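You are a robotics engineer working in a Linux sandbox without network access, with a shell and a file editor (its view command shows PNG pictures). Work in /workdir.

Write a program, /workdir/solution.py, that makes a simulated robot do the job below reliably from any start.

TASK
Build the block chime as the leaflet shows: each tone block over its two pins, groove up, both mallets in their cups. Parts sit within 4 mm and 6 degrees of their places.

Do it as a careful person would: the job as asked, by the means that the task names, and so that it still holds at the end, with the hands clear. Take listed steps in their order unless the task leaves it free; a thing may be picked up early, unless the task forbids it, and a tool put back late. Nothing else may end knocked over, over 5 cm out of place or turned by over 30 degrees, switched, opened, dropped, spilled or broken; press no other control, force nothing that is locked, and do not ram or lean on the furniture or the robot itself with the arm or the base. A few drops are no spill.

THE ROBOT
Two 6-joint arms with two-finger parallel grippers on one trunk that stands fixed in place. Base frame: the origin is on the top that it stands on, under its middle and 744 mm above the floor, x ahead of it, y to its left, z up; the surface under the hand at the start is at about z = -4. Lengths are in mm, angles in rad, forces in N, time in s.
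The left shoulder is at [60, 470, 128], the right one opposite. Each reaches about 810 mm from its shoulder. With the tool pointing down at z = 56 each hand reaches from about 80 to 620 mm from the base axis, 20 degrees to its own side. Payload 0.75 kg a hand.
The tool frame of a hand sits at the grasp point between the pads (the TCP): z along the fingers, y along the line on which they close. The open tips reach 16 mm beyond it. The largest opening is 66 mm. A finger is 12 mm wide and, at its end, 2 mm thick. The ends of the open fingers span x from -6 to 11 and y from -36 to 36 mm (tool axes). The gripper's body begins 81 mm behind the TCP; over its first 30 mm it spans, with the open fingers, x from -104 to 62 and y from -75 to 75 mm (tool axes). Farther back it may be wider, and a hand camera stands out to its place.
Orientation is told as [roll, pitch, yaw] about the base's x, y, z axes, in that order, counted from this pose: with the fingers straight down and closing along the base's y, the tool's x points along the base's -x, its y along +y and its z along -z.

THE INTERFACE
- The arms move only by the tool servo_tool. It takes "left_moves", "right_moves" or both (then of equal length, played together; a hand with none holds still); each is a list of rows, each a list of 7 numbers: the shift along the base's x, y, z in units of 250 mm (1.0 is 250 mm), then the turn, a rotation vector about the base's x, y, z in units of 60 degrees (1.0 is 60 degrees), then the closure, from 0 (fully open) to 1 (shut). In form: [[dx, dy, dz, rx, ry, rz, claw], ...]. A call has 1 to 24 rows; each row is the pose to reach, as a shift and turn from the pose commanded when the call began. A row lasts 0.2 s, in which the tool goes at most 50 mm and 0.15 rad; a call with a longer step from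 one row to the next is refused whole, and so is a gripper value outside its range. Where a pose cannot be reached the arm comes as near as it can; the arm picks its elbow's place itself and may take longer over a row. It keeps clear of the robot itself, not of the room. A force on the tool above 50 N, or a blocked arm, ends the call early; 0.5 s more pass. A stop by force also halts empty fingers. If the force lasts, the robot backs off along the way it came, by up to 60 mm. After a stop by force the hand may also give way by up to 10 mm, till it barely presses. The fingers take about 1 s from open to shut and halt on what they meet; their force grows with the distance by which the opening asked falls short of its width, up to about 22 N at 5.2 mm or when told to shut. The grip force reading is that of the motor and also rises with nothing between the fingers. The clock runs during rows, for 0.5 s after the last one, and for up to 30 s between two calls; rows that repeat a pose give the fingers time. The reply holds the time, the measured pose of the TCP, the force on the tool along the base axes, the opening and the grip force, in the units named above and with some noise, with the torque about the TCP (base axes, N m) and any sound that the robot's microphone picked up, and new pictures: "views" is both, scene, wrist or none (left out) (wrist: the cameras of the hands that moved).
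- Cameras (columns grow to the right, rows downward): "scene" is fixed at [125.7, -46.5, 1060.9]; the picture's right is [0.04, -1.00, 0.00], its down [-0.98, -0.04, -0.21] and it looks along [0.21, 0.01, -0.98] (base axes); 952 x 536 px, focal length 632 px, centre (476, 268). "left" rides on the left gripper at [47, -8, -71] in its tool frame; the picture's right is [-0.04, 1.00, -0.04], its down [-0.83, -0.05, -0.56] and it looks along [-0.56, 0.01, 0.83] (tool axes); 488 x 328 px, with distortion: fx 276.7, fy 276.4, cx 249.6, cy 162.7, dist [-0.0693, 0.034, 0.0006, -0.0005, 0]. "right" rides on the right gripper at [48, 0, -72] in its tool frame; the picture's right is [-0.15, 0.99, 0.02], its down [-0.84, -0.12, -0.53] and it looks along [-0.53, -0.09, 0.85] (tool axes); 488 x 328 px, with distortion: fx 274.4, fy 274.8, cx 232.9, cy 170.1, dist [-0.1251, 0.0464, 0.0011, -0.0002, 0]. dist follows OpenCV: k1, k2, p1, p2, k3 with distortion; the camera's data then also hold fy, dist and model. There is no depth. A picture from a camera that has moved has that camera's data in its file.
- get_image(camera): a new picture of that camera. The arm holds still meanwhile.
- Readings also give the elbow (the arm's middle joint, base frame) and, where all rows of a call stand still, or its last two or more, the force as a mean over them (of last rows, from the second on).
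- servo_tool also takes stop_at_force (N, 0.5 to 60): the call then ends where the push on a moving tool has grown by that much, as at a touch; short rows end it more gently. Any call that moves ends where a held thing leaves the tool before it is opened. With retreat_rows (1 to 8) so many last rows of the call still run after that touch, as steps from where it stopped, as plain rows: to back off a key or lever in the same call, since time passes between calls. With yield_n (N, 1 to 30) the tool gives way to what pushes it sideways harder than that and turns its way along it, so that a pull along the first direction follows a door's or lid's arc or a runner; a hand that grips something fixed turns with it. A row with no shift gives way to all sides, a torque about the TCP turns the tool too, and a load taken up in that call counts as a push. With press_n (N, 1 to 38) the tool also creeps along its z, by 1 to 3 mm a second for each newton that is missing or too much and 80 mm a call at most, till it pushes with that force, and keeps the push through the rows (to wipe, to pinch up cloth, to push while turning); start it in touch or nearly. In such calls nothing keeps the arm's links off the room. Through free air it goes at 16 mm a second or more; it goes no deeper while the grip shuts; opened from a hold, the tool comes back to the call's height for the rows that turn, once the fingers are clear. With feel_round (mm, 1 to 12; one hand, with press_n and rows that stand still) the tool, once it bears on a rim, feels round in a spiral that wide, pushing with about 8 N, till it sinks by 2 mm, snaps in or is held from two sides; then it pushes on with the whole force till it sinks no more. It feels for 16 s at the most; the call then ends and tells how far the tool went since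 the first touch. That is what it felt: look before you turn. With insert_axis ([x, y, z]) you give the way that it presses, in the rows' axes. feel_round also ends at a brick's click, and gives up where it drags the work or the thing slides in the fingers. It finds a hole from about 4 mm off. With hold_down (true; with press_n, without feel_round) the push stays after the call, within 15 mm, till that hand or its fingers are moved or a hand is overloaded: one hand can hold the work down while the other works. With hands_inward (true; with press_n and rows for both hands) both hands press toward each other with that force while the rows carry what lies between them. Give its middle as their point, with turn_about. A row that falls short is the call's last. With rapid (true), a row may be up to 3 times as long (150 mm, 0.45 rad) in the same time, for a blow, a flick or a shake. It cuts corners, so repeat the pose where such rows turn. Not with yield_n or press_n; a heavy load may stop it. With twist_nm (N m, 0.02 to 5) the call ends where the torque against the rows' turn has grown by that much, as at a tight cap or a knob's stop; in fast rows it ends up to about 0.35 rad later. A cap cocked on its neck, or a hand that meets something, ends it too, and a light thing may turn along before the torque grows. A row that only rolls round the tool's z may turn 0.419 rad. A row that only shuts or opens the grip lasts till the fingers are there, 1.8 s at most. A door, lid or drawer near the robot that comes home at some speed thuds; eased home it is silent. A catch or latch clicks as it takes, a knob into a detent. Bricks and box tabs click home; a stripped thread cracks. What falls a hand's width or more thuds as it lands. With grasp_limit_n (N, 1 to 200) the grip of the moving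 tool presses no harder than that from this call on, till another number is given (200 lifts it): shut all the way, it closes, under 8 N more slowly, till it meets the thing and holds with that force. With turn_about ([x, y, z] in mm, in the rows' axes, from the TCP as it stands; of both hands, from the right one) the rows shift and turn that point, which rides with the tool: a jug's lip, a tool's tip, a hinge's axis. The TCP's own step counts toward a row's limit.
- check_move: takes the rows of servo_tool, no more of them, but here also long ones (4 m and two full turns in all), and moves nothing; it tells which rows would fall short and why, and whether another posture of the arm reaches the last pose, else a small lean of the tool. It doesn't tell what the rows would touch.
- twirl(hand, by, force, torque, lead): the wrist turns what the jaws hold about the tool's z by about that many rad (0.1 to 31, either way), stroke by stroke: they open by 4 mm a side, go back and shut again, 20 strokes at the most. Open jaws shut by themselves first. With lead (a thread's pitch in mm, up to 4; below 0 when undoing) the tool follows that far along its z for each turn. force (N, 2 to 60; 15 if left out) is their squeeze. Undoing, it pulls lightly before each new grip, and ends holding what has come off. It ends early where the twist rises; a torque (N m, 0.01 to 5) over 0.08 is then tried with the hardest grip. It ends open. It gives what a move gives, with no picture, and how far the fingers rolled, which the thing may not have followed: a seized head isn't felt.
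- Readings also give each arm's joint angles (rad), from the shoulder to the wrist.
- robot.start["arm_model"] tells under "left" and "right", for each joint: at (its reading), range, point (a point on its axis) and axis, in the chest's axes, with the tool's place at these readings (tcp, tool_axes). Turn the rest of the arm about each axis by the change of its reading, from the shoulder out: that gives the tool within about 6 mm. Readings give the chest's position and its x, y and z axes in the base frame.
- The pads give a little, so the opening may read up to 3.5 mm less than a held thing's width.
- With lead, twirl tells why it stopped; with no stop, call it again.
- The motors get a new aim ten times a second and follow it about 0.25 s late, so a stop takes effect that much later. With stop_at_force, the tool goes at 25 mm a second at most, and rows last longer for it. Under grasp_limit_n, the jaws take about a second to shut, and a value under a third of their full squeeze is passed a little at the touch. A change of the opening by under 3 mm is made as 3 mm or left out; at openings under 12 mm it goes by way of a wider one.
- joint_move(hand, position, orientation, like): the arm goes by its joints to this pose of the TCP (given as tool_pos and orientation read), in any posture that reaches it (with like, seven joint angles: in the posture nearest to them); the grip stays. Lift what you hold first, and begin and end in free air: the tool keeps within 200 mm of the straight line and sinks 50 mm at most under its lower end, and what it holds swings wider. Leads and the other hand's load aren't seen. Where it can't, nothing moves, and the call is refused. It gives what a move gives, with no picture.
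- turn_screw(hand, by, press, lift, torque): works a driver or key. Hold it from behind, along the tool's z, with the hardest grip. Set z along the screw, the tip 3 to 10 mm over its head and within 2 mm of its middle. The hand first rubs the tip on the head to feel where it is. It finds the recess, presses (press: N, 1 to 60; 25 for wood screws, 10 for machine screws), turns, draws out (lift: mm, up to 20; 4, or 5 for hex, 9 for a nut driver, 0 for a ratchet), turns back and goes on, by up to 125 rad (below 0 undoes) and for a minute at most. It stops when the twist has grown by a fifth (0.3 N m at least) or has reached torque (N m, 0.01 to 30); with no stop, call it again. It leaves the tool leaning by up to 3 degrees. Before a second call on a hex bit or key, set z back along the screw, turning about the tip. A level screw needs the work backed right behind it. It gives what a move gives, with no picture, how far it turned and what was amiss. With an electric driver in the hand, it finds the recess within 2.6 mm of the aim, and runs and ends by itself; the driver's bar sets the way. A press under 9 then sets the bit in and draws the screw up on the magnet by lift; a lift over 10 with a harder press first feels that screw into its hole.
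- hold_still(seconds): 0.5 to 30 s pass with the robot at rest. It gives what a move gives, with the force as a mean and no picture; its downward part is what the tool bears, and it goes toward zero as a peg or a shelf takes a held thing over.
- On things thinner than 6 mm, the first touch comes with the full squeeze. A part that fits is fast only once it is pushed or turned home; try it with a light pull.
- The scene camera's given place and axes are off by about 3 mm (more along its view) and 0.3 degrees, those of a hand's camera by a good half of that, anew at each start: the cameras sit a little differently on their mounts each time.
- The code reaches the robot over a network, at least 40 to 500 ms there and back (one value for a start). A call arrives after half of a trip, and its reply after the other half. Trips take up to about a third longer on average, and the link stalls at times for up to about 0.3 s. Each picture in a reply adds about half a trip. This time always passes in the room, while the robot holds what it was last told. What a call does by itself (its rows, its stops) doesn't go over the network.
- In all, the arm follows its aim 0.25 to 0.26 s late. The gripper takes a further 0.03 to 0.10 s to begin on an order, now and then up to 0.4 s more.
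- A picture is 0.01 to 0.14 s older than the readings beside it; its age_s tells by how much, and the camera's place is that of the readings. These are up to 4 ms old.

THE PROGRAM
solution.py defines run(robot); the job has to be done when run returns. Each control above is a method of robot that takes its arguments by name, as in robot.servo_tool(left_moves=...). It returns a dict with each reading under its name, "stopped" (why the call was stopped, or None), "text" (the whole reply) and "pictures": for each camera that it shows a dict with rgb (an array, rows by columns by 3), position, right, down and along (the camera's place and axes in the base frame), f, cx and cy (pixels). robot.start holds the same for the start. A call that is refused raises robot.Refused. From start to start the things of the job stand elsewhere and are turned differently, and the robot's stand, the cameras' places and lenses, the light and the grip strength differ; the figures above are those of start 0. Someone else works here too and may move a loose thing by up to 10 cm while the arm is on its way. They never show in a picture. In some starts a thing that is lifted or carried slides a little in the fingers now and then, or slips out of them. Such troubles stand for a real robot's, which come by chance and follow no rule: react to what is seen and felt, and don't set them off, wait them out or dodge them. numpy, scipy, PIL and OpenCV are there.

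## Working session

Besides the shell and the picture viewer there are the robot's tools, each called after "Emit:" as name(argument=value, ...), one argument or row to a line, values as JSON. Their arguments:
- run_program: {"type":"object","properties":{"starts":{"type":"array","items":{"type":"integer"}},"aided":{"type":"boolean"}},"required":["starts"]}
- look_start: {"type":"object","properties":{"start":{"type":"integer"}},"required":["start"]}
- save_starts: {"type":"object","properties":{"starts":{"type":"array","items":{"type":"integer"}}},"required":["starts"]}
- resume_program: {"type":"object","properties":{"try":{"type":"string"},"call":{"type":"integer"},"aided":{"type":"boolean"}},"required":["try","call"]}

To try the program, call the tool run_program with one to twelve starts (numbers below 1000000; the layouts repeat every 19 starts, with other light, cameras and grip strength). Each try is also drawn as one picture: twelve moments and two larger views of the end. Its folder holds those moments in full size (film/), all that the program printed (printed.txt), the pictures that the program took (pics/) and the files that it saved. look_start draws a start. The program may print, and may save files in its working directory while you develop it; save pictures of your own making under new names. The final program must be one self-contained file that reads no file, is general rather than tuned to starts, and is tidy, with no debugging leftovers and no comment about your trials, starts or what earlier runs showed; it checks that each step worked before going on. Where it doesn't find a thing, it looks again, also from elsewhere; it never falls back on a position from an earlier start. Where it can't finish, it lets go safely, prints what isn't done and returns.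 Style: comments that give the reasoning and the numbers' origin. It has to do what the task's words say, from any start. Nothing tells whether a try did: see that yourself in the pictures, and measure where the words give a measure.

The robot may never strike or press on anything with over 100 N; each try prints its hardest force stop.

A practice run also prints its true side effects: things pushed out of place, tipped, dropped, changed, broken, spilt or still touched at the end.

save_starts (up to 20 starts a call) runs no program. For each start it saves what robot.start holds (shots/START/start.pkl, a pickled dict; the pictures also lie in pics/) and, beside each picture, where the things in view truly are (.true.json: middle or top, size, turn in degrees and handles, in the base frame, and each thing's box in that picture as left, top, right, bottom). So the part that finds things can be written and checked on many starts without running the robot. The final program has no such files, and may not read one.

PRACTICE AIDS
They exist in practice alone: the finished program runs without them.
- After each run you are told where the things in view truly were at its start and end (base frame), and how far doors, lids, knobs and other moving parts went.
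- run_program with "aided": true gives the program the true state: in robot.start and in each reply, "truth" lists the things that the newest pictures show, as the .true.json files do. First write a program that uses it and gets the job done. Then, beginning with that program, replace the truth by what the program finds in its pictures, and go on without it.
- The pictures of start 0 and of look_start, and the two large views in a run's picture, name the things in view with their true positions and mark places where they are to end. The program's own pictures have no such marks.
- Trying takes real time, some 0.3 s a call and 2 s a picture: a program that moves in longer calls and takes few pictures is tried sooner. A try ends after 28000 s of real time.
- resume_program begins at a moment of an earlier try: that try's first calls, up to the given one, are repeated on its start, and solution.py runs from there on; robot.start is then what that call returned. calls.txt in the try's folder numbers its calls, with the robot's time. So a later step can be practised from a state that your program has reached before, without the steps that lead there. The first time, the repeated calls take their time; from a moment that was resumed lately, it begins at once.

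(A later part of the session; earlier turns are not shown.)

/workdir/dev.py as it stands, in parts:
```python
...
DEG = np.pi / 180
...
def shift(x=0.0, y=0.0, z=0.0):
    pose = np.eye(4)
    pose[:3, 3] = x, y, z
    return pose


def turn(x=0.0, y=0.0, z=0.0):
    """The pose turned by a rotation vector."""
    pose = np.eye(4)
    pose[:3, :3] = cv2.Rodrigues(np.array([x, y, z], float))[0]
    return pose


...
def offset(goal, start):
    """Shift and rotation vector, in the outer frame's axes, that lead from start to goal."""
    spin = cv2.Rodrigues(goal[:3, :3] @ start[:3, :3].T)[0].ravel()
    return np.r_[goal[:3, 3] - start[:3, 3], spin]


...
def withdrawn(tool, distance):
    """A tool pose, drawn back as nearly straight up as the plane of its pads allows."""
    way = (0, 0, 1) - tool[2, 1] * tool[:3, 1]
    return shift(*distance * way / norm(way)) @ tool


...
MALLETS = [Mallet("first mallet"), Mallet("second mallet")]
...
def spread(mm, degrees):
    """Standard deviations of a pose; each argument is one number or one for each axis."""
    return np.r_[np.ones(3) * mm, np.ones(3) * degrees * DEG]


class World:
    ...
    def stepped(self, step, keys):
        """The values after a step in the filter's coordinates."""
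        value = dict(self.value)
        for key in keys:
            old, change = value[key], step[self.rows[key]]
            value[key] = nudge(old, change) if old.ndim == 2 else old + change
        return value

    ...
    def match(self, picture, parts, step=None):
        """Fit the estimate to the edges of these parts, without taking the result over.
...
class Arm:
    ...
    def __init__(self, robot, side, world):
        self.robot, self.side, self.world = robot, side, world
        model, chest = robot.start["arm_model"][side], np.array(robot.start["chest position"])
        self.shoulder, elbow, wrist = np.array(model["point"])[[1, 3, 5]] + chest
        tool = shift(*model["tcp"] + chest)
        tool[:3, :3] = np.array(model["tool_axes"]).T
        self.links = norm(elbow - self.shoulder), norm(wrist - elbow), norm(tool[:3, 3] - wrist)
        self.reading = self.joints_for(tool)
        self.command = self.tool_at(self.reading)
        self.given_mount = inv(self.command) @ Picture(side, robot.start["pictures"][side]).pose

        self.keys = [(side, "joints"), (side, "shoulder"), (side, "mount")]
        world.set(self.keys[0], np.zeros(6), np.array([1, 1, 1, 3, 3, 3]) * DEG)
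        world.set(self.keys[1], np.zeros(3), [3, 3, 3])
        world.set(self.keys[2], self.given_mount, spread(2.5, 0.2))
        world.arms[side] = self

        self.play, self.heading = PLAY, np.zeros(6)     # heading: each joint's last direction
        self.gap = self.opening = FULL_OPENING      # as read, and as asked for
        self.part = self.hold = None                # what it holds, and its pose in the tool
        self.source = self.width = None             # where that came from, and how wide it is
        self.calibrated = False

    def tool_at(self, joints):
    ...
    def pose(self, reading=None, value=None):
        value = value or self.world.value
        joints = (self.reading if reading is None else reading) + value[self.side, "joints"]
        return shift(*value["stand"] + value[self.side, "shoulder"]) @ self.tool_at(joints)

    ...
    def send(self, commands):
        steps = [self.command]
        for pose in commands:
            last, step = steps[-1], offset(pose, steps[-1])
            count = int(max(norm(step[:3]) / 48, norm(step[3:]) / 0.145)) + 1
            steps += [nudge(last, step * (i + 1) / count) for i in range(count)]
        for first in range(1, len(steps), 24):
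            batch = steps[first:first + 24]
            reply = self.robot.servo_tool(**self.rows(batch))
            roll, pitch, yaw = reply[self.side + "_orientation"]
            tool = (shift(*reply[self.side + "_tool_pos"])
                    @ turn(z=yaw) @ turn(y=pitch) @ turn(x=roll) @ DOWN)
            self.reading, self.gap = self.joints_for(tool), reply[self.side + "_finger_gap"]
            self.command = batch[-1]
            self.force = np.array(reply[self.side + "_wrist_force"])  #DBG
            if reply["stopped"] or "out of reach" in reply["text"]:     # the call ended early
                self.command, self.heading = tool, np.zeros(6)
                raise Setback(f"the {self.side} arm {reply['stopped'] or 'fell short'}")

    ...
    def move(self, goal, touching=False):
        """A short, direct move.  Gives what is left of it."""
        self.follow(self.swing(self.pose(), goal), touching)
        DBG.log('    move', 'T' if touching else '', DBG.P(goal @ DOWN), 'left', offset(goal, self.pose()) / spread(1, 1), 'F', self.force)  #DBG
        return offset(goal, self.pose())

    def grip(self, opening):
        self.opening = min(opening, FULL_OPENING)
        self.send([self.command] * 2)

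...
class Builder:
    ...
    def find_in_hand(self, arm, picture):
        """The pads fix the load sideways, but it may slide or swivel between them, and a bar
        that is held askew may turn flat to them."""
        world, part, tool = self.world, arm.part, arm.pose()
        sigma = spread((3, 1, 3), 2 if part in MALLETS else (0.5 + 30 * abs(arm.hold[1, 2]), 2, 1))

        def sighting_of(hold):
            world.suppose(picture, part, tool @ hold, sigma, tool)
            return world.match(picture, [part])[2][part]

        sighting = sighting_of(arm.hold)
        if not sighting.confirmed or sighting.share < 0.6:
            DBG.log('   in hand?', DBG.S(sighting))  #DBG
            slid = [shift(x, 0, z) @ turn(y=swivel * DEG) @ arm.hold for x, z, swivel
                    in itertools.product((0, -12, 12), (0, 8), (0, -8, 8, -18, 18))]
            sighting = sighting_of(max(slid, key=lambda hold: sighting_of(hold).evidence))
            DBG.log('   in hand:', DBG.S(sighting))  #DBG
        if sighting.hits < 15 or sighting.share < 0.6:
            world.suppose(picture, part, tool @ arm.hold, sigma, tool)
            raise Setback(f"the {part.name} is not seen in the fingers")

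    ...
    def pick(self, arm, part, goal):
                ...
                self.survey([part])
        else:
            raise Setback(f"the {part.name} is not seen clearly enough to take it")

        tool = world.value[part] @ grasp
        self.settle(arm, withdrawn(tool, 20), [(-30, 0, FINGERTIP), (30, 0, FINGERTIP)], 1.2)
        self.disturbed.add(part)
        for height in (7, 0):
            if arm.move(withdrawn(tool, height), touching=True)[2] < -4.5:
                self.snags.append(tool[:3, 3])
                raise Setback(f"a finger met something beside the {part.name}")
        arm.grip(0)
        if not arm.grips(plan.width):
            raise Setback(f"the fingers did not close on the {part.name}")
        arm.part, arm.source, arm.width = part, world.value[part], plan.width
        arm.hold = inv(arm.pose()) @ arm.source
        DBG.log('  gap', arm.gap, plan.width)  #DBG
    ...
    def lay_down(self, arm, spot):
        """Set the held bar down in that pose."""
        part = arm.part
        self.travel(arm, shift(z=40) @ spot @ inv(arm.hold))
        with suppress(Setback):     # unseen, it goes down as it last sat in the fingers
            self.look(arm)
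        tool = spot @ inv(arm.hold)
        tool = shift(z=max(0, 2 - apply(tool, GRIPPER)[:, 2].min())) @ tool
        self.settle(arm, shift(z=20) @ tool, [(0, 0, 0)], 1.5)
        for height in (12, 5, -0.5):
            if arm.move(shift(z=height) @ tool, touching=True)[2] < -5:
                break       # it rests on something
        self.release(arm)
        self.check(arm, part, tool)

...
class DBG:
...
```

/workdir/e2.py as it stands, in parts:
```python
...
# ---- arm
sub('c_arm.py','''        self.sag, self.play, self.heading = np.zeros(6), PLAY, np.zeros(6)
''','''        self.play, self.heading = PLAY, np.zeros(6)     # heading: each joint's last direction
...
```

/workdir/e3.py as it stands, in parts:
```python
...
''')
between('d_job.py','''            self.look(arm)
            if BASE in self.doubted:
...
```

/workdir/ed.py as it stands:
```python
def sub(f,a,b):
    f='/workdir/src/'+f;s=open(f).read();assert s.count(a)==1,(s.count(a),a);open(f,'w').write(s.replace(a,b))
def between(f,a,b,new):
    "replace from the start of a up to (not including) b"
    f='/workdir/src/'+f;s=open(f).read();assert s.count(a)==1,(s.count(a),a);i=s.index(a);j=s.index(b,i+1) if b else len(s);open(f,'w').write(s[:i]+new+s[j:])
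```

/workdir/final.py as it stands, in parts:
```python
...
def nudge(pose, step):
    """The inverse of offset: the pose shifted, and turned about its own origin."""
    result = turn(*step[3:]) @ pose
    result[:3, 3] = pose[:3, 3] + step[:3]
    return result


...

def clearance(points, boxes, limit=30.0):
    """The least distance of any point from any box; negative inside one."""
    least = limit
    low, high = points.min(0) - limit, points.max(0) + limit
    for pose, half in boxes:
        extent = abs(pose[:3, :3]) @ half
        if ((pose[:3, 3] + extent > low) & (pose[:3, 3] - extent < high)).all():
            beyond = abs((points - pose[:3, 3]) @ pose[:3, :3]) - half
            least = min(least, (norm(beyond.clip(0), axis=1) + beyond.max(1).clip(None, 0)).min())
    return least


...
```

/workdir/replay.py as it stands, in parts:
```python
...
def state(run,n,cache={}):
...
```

```bash
cd /workdir && export OMP_NUM_THREADS=1; python - <<'E'
from ed import *
sub('c_arm.py','''            self.command = batch[-1]
            self.force = np.array(reply[self.side + "_wrist_force"])  #DBG
''','''            self.command, self.force = batch[-1], np.array(reply[self.side + "_wrist_force"])
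''')
sub('c_arm.py','''        self.calibrated = False
''','''        self.force, self.calibrated = np.zeros(3), False
''')
sub('c_arm.py','''    def grip(self, opening):
''','''    def lower(self, goal):
        """A short step down; false if something is in the way.  A stretched arm also falls
        short in free air, but then reads no more upward force than its friction, about 4 N."""
        short = -self.move(goal, touching=True)[2]
        if short > 4.5 and self.force[2] < 7:
            self.move(shift(z=-min(short - 2, 5)) @ goal, touching=True)
        return offset(goal, self.pose())[2] > -4.5

    def grip(self, opening):
''')
sub('d_job.py','if arm.move(withdrawn(tool, height), touching=True)[2] < -4.5:','if not arm.lower(withdrawn(tool, height)):')
sub('d_job.py','if arm.move(shift(z=height) @ tool, touching=True)[2] < -5:','if not arm.lower(shift(z=height) @ tool):')
sub('d_job.py','''            slid = [shift(x, 0, z) @ turn(y=swivel * DEG) @ arm.hold for x, z, swivel
                    in itertools.product((0, -12, 12), (0, 8), (0, -8, 8, -18, 18))]
            sighting = sighting_of(max(slid, key=lambda hold: sighting_of(hold).evidence))
''','''            across = arm.hold[:3, abs(arm.hold[1, :3]).argmax()] * (part not in MALLETS)
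            flat = turn(*np.cross(across, (0, across[1], 0))) @ shift(z=-8) @ arm.hold
            holds = [arm.hold] + [shift(x, 0, z) @ turn(y=swivel * DEG) @ flat for x, z, swivel
                                  in itertools.product((0, -12, 12), (8, 16), range(-27, 28, 9))]
            sighting = sighting_of(max(holds, key=lambda hold: sighting_of(hold).evidence))
''')
E
python build.py dev; cat > t_h.py <<'E'
import sys,replay,dev
from dev import *
for a in sys.argv[1:]:
    if ':' in a: run=a;continue
    b,pic=replay.state(run,int(a));arm=b.world.arms[pic.camera];DBG.lines=[]
    try: b.find_in_hand(arm,pic);st=b.world.match(pic,[arm.part])[0];r=(offset(inv(arm.pose())@b.world.stepped(st,b.world.rows)[arm.part],arm.hold)/spread(1,1)).round(1)
    except Setback as e: r=e
    print(run,a,DBG.lines,r)
E
python t_h.py 029:205 254 296 029:202 535;  W=150 ./lg 029:207 452 486 'cand|travel|move' | head; W=150 ./lg 029:202 528 545 'cand|travel|move' | head -12; K=1.05 python replay.py 029:202 535
```

```text
029:205 254 ['[0]    in hand? 55/102![0.28, 0.56]', '[0]    in hand: 96/103[0.52, 1.0]'] [-2.8 -2.6 -2.  16.6 -0.1 -8.7]
029:205 296 ['[0]    in hand? 61/104![0.36, 0.56]', '[0]    in hand: 98/104[0.6, 1.0]'] [-2.  -2.1 -2.6 17.5 -0.3 -8.5]
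029:202 535 ['[0]    in hand? 13/45!', '[0]    in hand: 10/11'] the first mallet is not seen in the fingers
[454] RELAY purple block (220.0,-20.0,0.0 y60.0 t0.0) inf 0.30 0.15
[454] PICK purple block left (539.2,205.7,0.4 y10.2 t0.1) cost 0.30 grasp (0.0,0.0,20.0 y0.0 t0.0) open 39.06
[458] look left pur:120/120
[461] look left pur:103/103
[464] SETBACK a finger met something beside the purple block
[471] RELAY purple block (220.0,-20.0,0.0 y60.0 t0.0) inf 3.69 0.15
[471] PICK purple block left (539.3,205.7,0.5 y10.2 t0.1) cost 3.69 grasp (18.8,0.0,20.0 y0.0 t0.0) open 39.06
[475] look left pur:120/120
[478] look left pur:81/82
[484] gap 24.10 25.06
[531] gap 18.40 22.42
[535] in hand? 13/45!
[535] in hand: 10/11
[535] SETBACK the first mallet is not seen in the fingers
```

```bash
cd /workdir && W=150 ./lg 029:207 459 465 'cand' | head; W=170 ./lg 029:202 518 580 'cand|move' | head -30
```

```text
[459] travel left (539.3,205.6,52.4 y10.2 t0.1) room 15.86 ends 30.00 27.86 1 52.44
[461] look left pur:103/103
[462] move (539.3,205.6,40.5 y10.2 t0.1) left [-0.61 -0.12 -3.32 0.01 0.08 0.73] F [ 2.2 -0.9 11. ]
[463] move (539.3,205.6,40.5 y10.2 t0.1) left [ 0.15 0.87 -0.8 0.08 0.27 0.55] F [ 2. -0.7 11.4]
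[464] move T (539.3,205.6,27.5 y10.2 t0.1) left [ 0.07 2.94 -7.12 0.46 0.83 0.14] F [-0.9 -0.2 15.5]
[464] SETBACK a finger met something beside the purple block
[519] look right bas:140/152 1ra:7/7 2ra:5/5 red:3/3 ora:10/10 yel:13/13 gre:36/36 blu:61/61 pur:88/88 2ma:28/28
[519] PLACED second mallet (468.2,-256.3,142.5 y-0.2 t0.2) [ 2.34 0.26 -1.95] True
[519] PICK first mallet right (265.5,-393.9,131.7 y-0.1 t0.0) cost 0.03 grasp (1.3,0.8,3.8 y30.0 t8.0) open 36.42
[520] travel right (223.5,-418.0,175.5 y29.9 t8.0) room 18.00 ends 30.00 30.00 3 207.81
[522] look right bas:95/110 1ra:1/6![0.38] 2ra:5/8 gre:22/23 blu:62/62 pur:85/86 1ma:28/28
[523] travel right (267.5,-392.0,167.5 y29.9 t8.0) room 9.11 ends 30.00 21.11 1 167.45
[525] look right bas:80/91 1ra:4/5 blu:5/5 pur:41/48[0.52] 1ma:28/28
[531] gap 18.40 22.42
[533] travel right (419.4,-253.4,206.7 y30.0 t8.1) room 17.05 ends 30.00 29.05 3 206.69
[535] in hand? 13/45!
[535] in hand: 10/11
[535] SETBACK the first mallet is not seen in the fingers
[539] travel right (103.8,-200.3,132.0 y0.0 t30.0) room 18.00 ends 30.00 30.00 3 247.38
[545] travel right (58.5,-280.6,215.0 y90.5 t0.0) room 18.00 ends 30.00 30.00 1 215.00
[547] look right bas:18/18 2ra:0/1! blu:1/1
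[551] PICK first mallet right (53.2,-201.7,11.1 y-103.7 t86.0) cost 0.67 grasp (-0.0,9.2,4.1 y90.0 t60.0) open 36.42
[552] travel right (1.2,-189.0,60.6 y-13.7 t26.0) room 18.00 ends 30.00 30.00 1 60.57
[555] look right bas:32/36 1ra:0/1! 2ra:2/8! gre:27/82! blu:31/60 pur:24/36 2ma:6/20! 1ma:52/73
[556] travel right (49.3,-200.6,52.0 y-15.1 t27.9) room 14.55 ends 30.00 26.55 1 51.99
[558] look right bas:23/28[0.68] pur:5/19! 2ma:6/19! 1ma:66/73
[562] gap 20.60 22.42
[564] travel right (396.5,-238.1,207.1 y109.7 t59.9) room 5.06 ends 30.00 23.48 3 207.11
[567] look bas:26/26 2ra:19/20 blu:20/20 pur:26/26 2ma:15/15 1ma:46/58 hold (-1.4,-0.1,-10.5 y-90.1 t59.8) d [-0.26 0.52 0.23 0.16 0.09 0.27]
[567] feet [-5.61 13.56 23. ]
[568] travel right (401.9,-252.0,191.5 y110.2 t59.8) room 1.57 ends 18.53 13.57 1 191.47
[570] look bas:33/34 2ra:17/21 blu:13/13 pur:29/29 2ma:9/9 1ma:49/58 hold (-1.5,-0.0,-10.4 y-90.2 t59.8) d [ 0.04 0.04 -0.02 0.04 -0.03 0.07]
[570] feet [-1.1 -1.05 14.83]
[579] probe F [0.6 0.1 1.2]
[580] look bas:24/28 2ra:17/21 blu:9/9 pur:32/32 2ma:21/21 1ma:39/50 hold (-1.4,-0.0,-10.5 y-90.2 t59.8) d [-0.04 -0. 0.09 0.01 0.04 0.02]
[580] feet [-0.02 -0.1 -6.33]
```

View /workdir/v/m1.png

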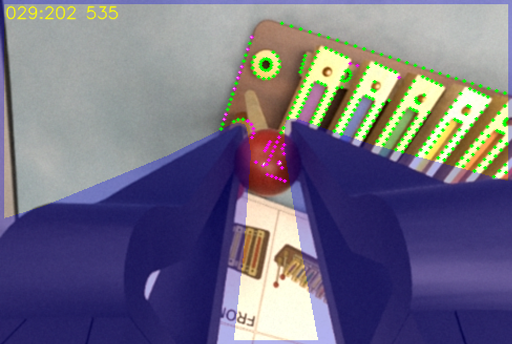

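```bash
cd /workdir && export OMP_NUM_THREADS=1; python - <<'E'
from ed import *
between('d_job.py','''            across = arm.hold[:3, abs''','''            sighting = sighting_of(max(holds''','''            holds = [arm.hold, *slipped(part, arm.hold)]
''')
sub('c_arm.py','''def clearance(points''','''def slipped(part, hold):
    """What may become of a hold.  A ball turns any way between the pads; a bar turns flat to
    them, about their middle 8 mm beyond the tool's origin, and may then slide and swivel."""
    if part in MALLETS:
        return [nudge(hold, spread(0, (x, y, 0)))
                for x, y in itertools.product(range(-24, 25, 6), repeat=2)]
    across = hold[:3, abs(hold[1, :3]).argmax()]
    flat = turn(*np.cross(across, (0, across[1], 0))) @ shift(z=-8) @ hold
    return [shift(x, 0, z) @ turn(y=swivel * DEG) @ flat
            for x, z, swivel in itertools.product((0, -12, 12), (8, 16), range(-27, 28, 9))]


def clearance(points''')
E
python build.py dev; grep -n -A22 "def find_in_hand" final.py | tail -16; python t_h.py 029:205 254 029:202 535; grep leaflet runs/029_start207/log.txt;  W=150 ./lg 029:207 479 486 'cand' | head -8; K=1.05 python replay.py 029:207 458 461 475
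```

```text
1274-            world.suppose(picture, part, tool @ hold, sigma, tool)
1275-            return world.match(picture, [part])[2][part]
1276-
1277-        sighting = sighting_of(arm.hold)
1278-        if not sighting.confirmed or sighting.share < 0.6:
1279-            holds = [arm.hold, *slipped(part, arm.hold)]
1280-            sighting = sighting_of(max(holds, key=lambda hold: sighting_of(hold).evidence))
1281-        if sighting.hits < 15 or sighting.share < 0.6:
1282-            world.suppose(picture, part, tool @ arm.hold, sigma, tool)
1283-            raise Setback(f"the {part.name} is not seen in the fingers")
1284-
1285-    def scene(self):
1286-        return Picture("scene", self.robot.get_image(camera="scene")["pictures"]["scene"])
1287-
1288-    def overview(self):
1289-        """A scene picture, with the empty hands out of the way."""
029:205 254 ['[0]    in hand? 55/102![0.28, 0.56]', '[0]    in hand: 96/103[0.52, 1.0]'] [-2.8 -2.6 -2.  16.6 -0.1 -8.7]
029:202 535 ['[0]    in hand? 13/45!', '[0]    in hand: 33/34'] [-0.1 -0.1 -1.2  5.9 -1.1 -0.1]
[7] leaflet 0.36 [648. 124.] 396
[7] leaflet 0.26 [504. 612.] 460
[479] move (557.8,209.0,40.5 y10.2 t0.1) left [ 1.3 0.26 -0.31 0.15 -0.03 -0.02] F [ 2.5 -1.1 2.4]
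[480] move (557.8,209.0,40.5 y10.2 t0.1) left [ 1.29 -0.04 2.18 0.01 -0.18 0.09] F [-11.2 7. -0.7]
[481] move (557.8,209.0,40.5 y10.2 t0.1) left [ 0.01 0.25 0.47 0.01 -0.18 -0.02] F [-10.8 5.8 -1.1]
[482] move T (557.8,209.0,27.5 y10.2 t0.1) left [-0.97 -0.24 -1.06 0.2 0.28 -0.05] F [ 1.5 -1.5 2.4]
[483] move T (557.8,209.0,20.5 y10.2 t0.1) left [-0.12 -0.63 -1.25 0.2 0.28 -0.07] F [ 1.8 -0.2 2.5]
[484] gap 24.10 25.06
[485] SETBACK the left arm stopped in row 3 (left hand): the held thing left the tool; the commanded pose is now the measured one
```

View /workdir/v/m1.png

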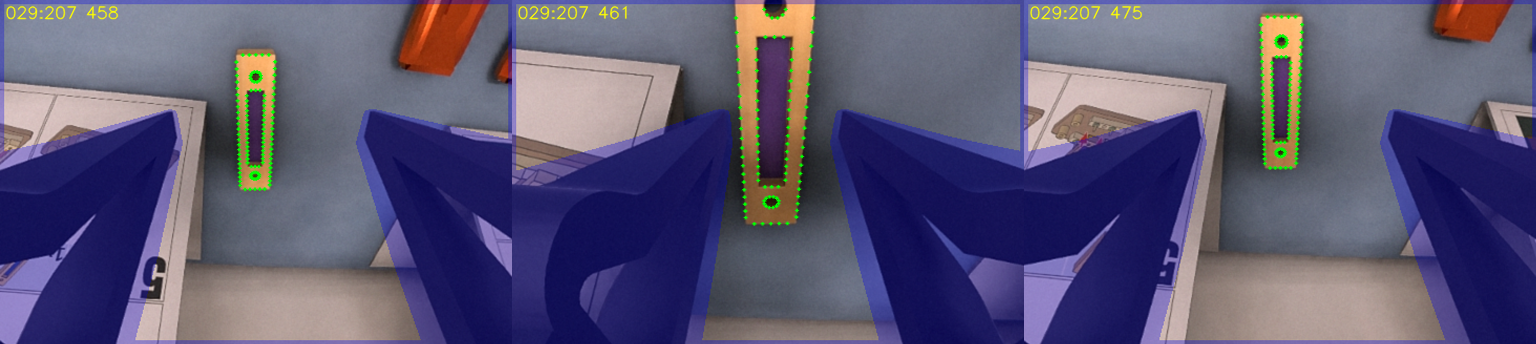

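```bash
cd /workdir && ls && wc -l src/*.py && grep -n "def find_leaflets" -A70 src/b_see.py
```

```text
build.py
calls.py
dev.py
e1.py
e2.py
e3.py
ed.py
final.py
geo.py
kin.py
lg
lib0.py
mont.py
o1.txt
o2.txt
old
pics
plot.py
rep
replay.py
runs
s_drop.py
s_tmp.py
scenes.py
shots
solution.py
src
start0
t1.py
t2.py
t3.py
t4.py
t5.py
t_b.py
t_c.py
t_find.py
t_h.py
t_mv.py
t_plan.py
t_play.py
t_seek.py
v
viz.py
x_env.py
zoom.py
   300 src/a_parts.py
   536 src/b_see.py
   252 src/c_arm.py
   787 src/d_job.py
    67 src/z_dbg.py
  1942 total
167:def find_leaflets(picture, camera):
168-    """Boxes round the leaflets that lean at the back of the tables: white sheets about
169-    420 x 325 mm at 55 degrees, found by the step in brightness along their borders."""
170-    slant = turn(y=-55 * DEG)
171-    along = np.linspace(0.05, 0.95, 10)
172-    border = np.array([(0, t - 0.5, 0) for t in along]
173-                      + [(0.55 * t, side / 2, 0) for side in (-1, 1) for t in along])
174-    inward = np.array([(9, 0, 0)] * 10 + [(0, 9, 0)] * 10 + [(0, -9, 0)] * 10)
175-    feet = np.array(list(itertools.product(range(440, 660, 8), range(-1100, 800, 8), [0])))
176-    found = []
177-    for width, yaw in itertools.product(range(380, 480, 16), np.arange(-9, 10, 3) * DEG):
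178-        sheet = turn(z=yaw) @ slant
179-        inner, outer = (picture.project(apply(inv(camera), feet[:, None] + apply(sheet, points)))
180-                        for points in (border * width + inward, border * width - inward))
181-        step = np.log((picture.sample(inner).min(2) + 10) / (picture.sample(outer).min(2) + 10))
182-        scores = (step.clip(-0.1, 0.5) * (picture.shows(inner) & picture.shows(outer))).mean(1)
183-        found += [(scores[i], shift(*feet[i]) @ sheet, width)
184-                  for i in np.flatnonzero(scores > 0.22)]
185-    boxes = []
186-    for _, sheet, width in sorted(found, key=lambda entry: -entry[0]):
187-        half = np.array([0.39 * width, width / 2 + 5, 40])
188-        pose = sheet @ shift(half[0], 0, -half[2])
189-        if all(abs(pose[1, 3] - other[1, 3]) > 480 for other, _ in boxes):
190-            boxes.append((pose, half))
191-            DBG.log('leaflet', round(_, 2), sheet[:2, 3], width)  #DBG
192-    return boxes
193-
194-
195-# ------------------------------------------------------------------------ the estimate
196-
197-def spread(mm, degrees):
198-    """Standard deviations of a pose; each argument is one number or one for each axis."""
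199-    return np.r_[np.ones(3) * mm, np.ones(3) * degrees * DEG]
200-
201-
202-class World:
203-    """A Kalman filter over the kit's scale, the table's height, the errors of the cameras
204-    and arms, and the poses of the parts."""
205-
206-    def __init__(self):
207-        self.value, self.rows, self.cov = {}, {}, np.zeros((0, 0))
208-        self.known = []         # the parts whose place is known
209-        self.arms = {}
210-        self.set("scale", np.ones(1), [0.05])
211-        self.set("stand", np.array([0.0, 0.0, 4.0]), [0.1, 0.1, 6])
212-        self.set("scene", np.eye(4), spread((4, 4, 10), 0.4))
213-        for part in PARTS:
214-            self.set(part, np.eye(4), np.ones(6))
215-        self.shake()
216-
217-    @property
218-    def scale(self):
219-        return self.value["scale"][0]
220-
221-    def set(self, key, value, sigma):
222-        """Begin a quantity afresh, unrelated to all others."""
223-        if key not in self.rows:
224-            self.rows[key] = len(self.cov) + np.arange(len(sigma))
225-            self.cov = np.pad(self.cov, (0, len(sigma)))
226-        rows = self.rows[key]
227-        self.value[key] = value
228-        self.cov[rows, :] = self.cov[:, rows] = 0
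229-        self.loosen(key, sigma)
230-
231-    def loosen(self, key, sigma):
232-        self.cov[self.rows[key], self.rows[key]] += np.square(sigma)
233-
234-    def loosen_together(self, parts, mm, degrees):
235-        """These parts may have slid over the table as one piece."""
236-        motion = np.zeros((len(self.cov), 3))
237-        for part in parts:
```

```bash
cd /workdir && cat rep; cat lg; ls tries 2>/dev/null | tail -5; ls runs 2>/dev/null | tail; grep -n -i "leaflet" src/d_job.py src/c_arm.py
```

```text
#!/bin/bash
# rep RUN : the notable lines of each try
for d in /workdir/runs/$1_start*; do echo "== ${d##*/} $(grep -c PLACED $d/log.txt) placed; $(head -1 $d/printed.txt | cut -c1-150)"; grep -E "SETBACK|MISSED|CRASH|pushed|False$|Error|TURN|${2:-zzzz}" $d/log.txt | tr -s ' ' | cut -c1-110 | head -${N:-14}; done
#!/bin/bash
# lg RUN:START from to [exclude]
awk -v a=$2 -v b=$3 '{n=substr($1,2)+0} n>=a&&n<=b' /workdir/runs/${1/:/_start}/log.txt | grep -v -E "${4:-zzzz}" | tr -s ' ' | sed -E 's/ s [0-9.]+ \[[^]]*\]$//' | cut -c1-${W:-170}
028_start199
029_start200
029_start201
029_start202
029_start203
029_start204
029_start205
029_start206
029_start207
029_start208
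src/d_job.py:20:        self.leaflets = []
src/d_job.py:64:        """The places still to fill, in the leaflet's order: the parts that would do, and the
src/d_job.py:88:        return self.robot_boxes + self.leaflets + self.boxes(others) + hand
src/d_job.py:731:        """Find the leaflets and the base.  The base gives the kit's scale, without which
src/d_job.py:734:        self.leaflets = find_leaflets(picture, self.world.camera(picture))
```

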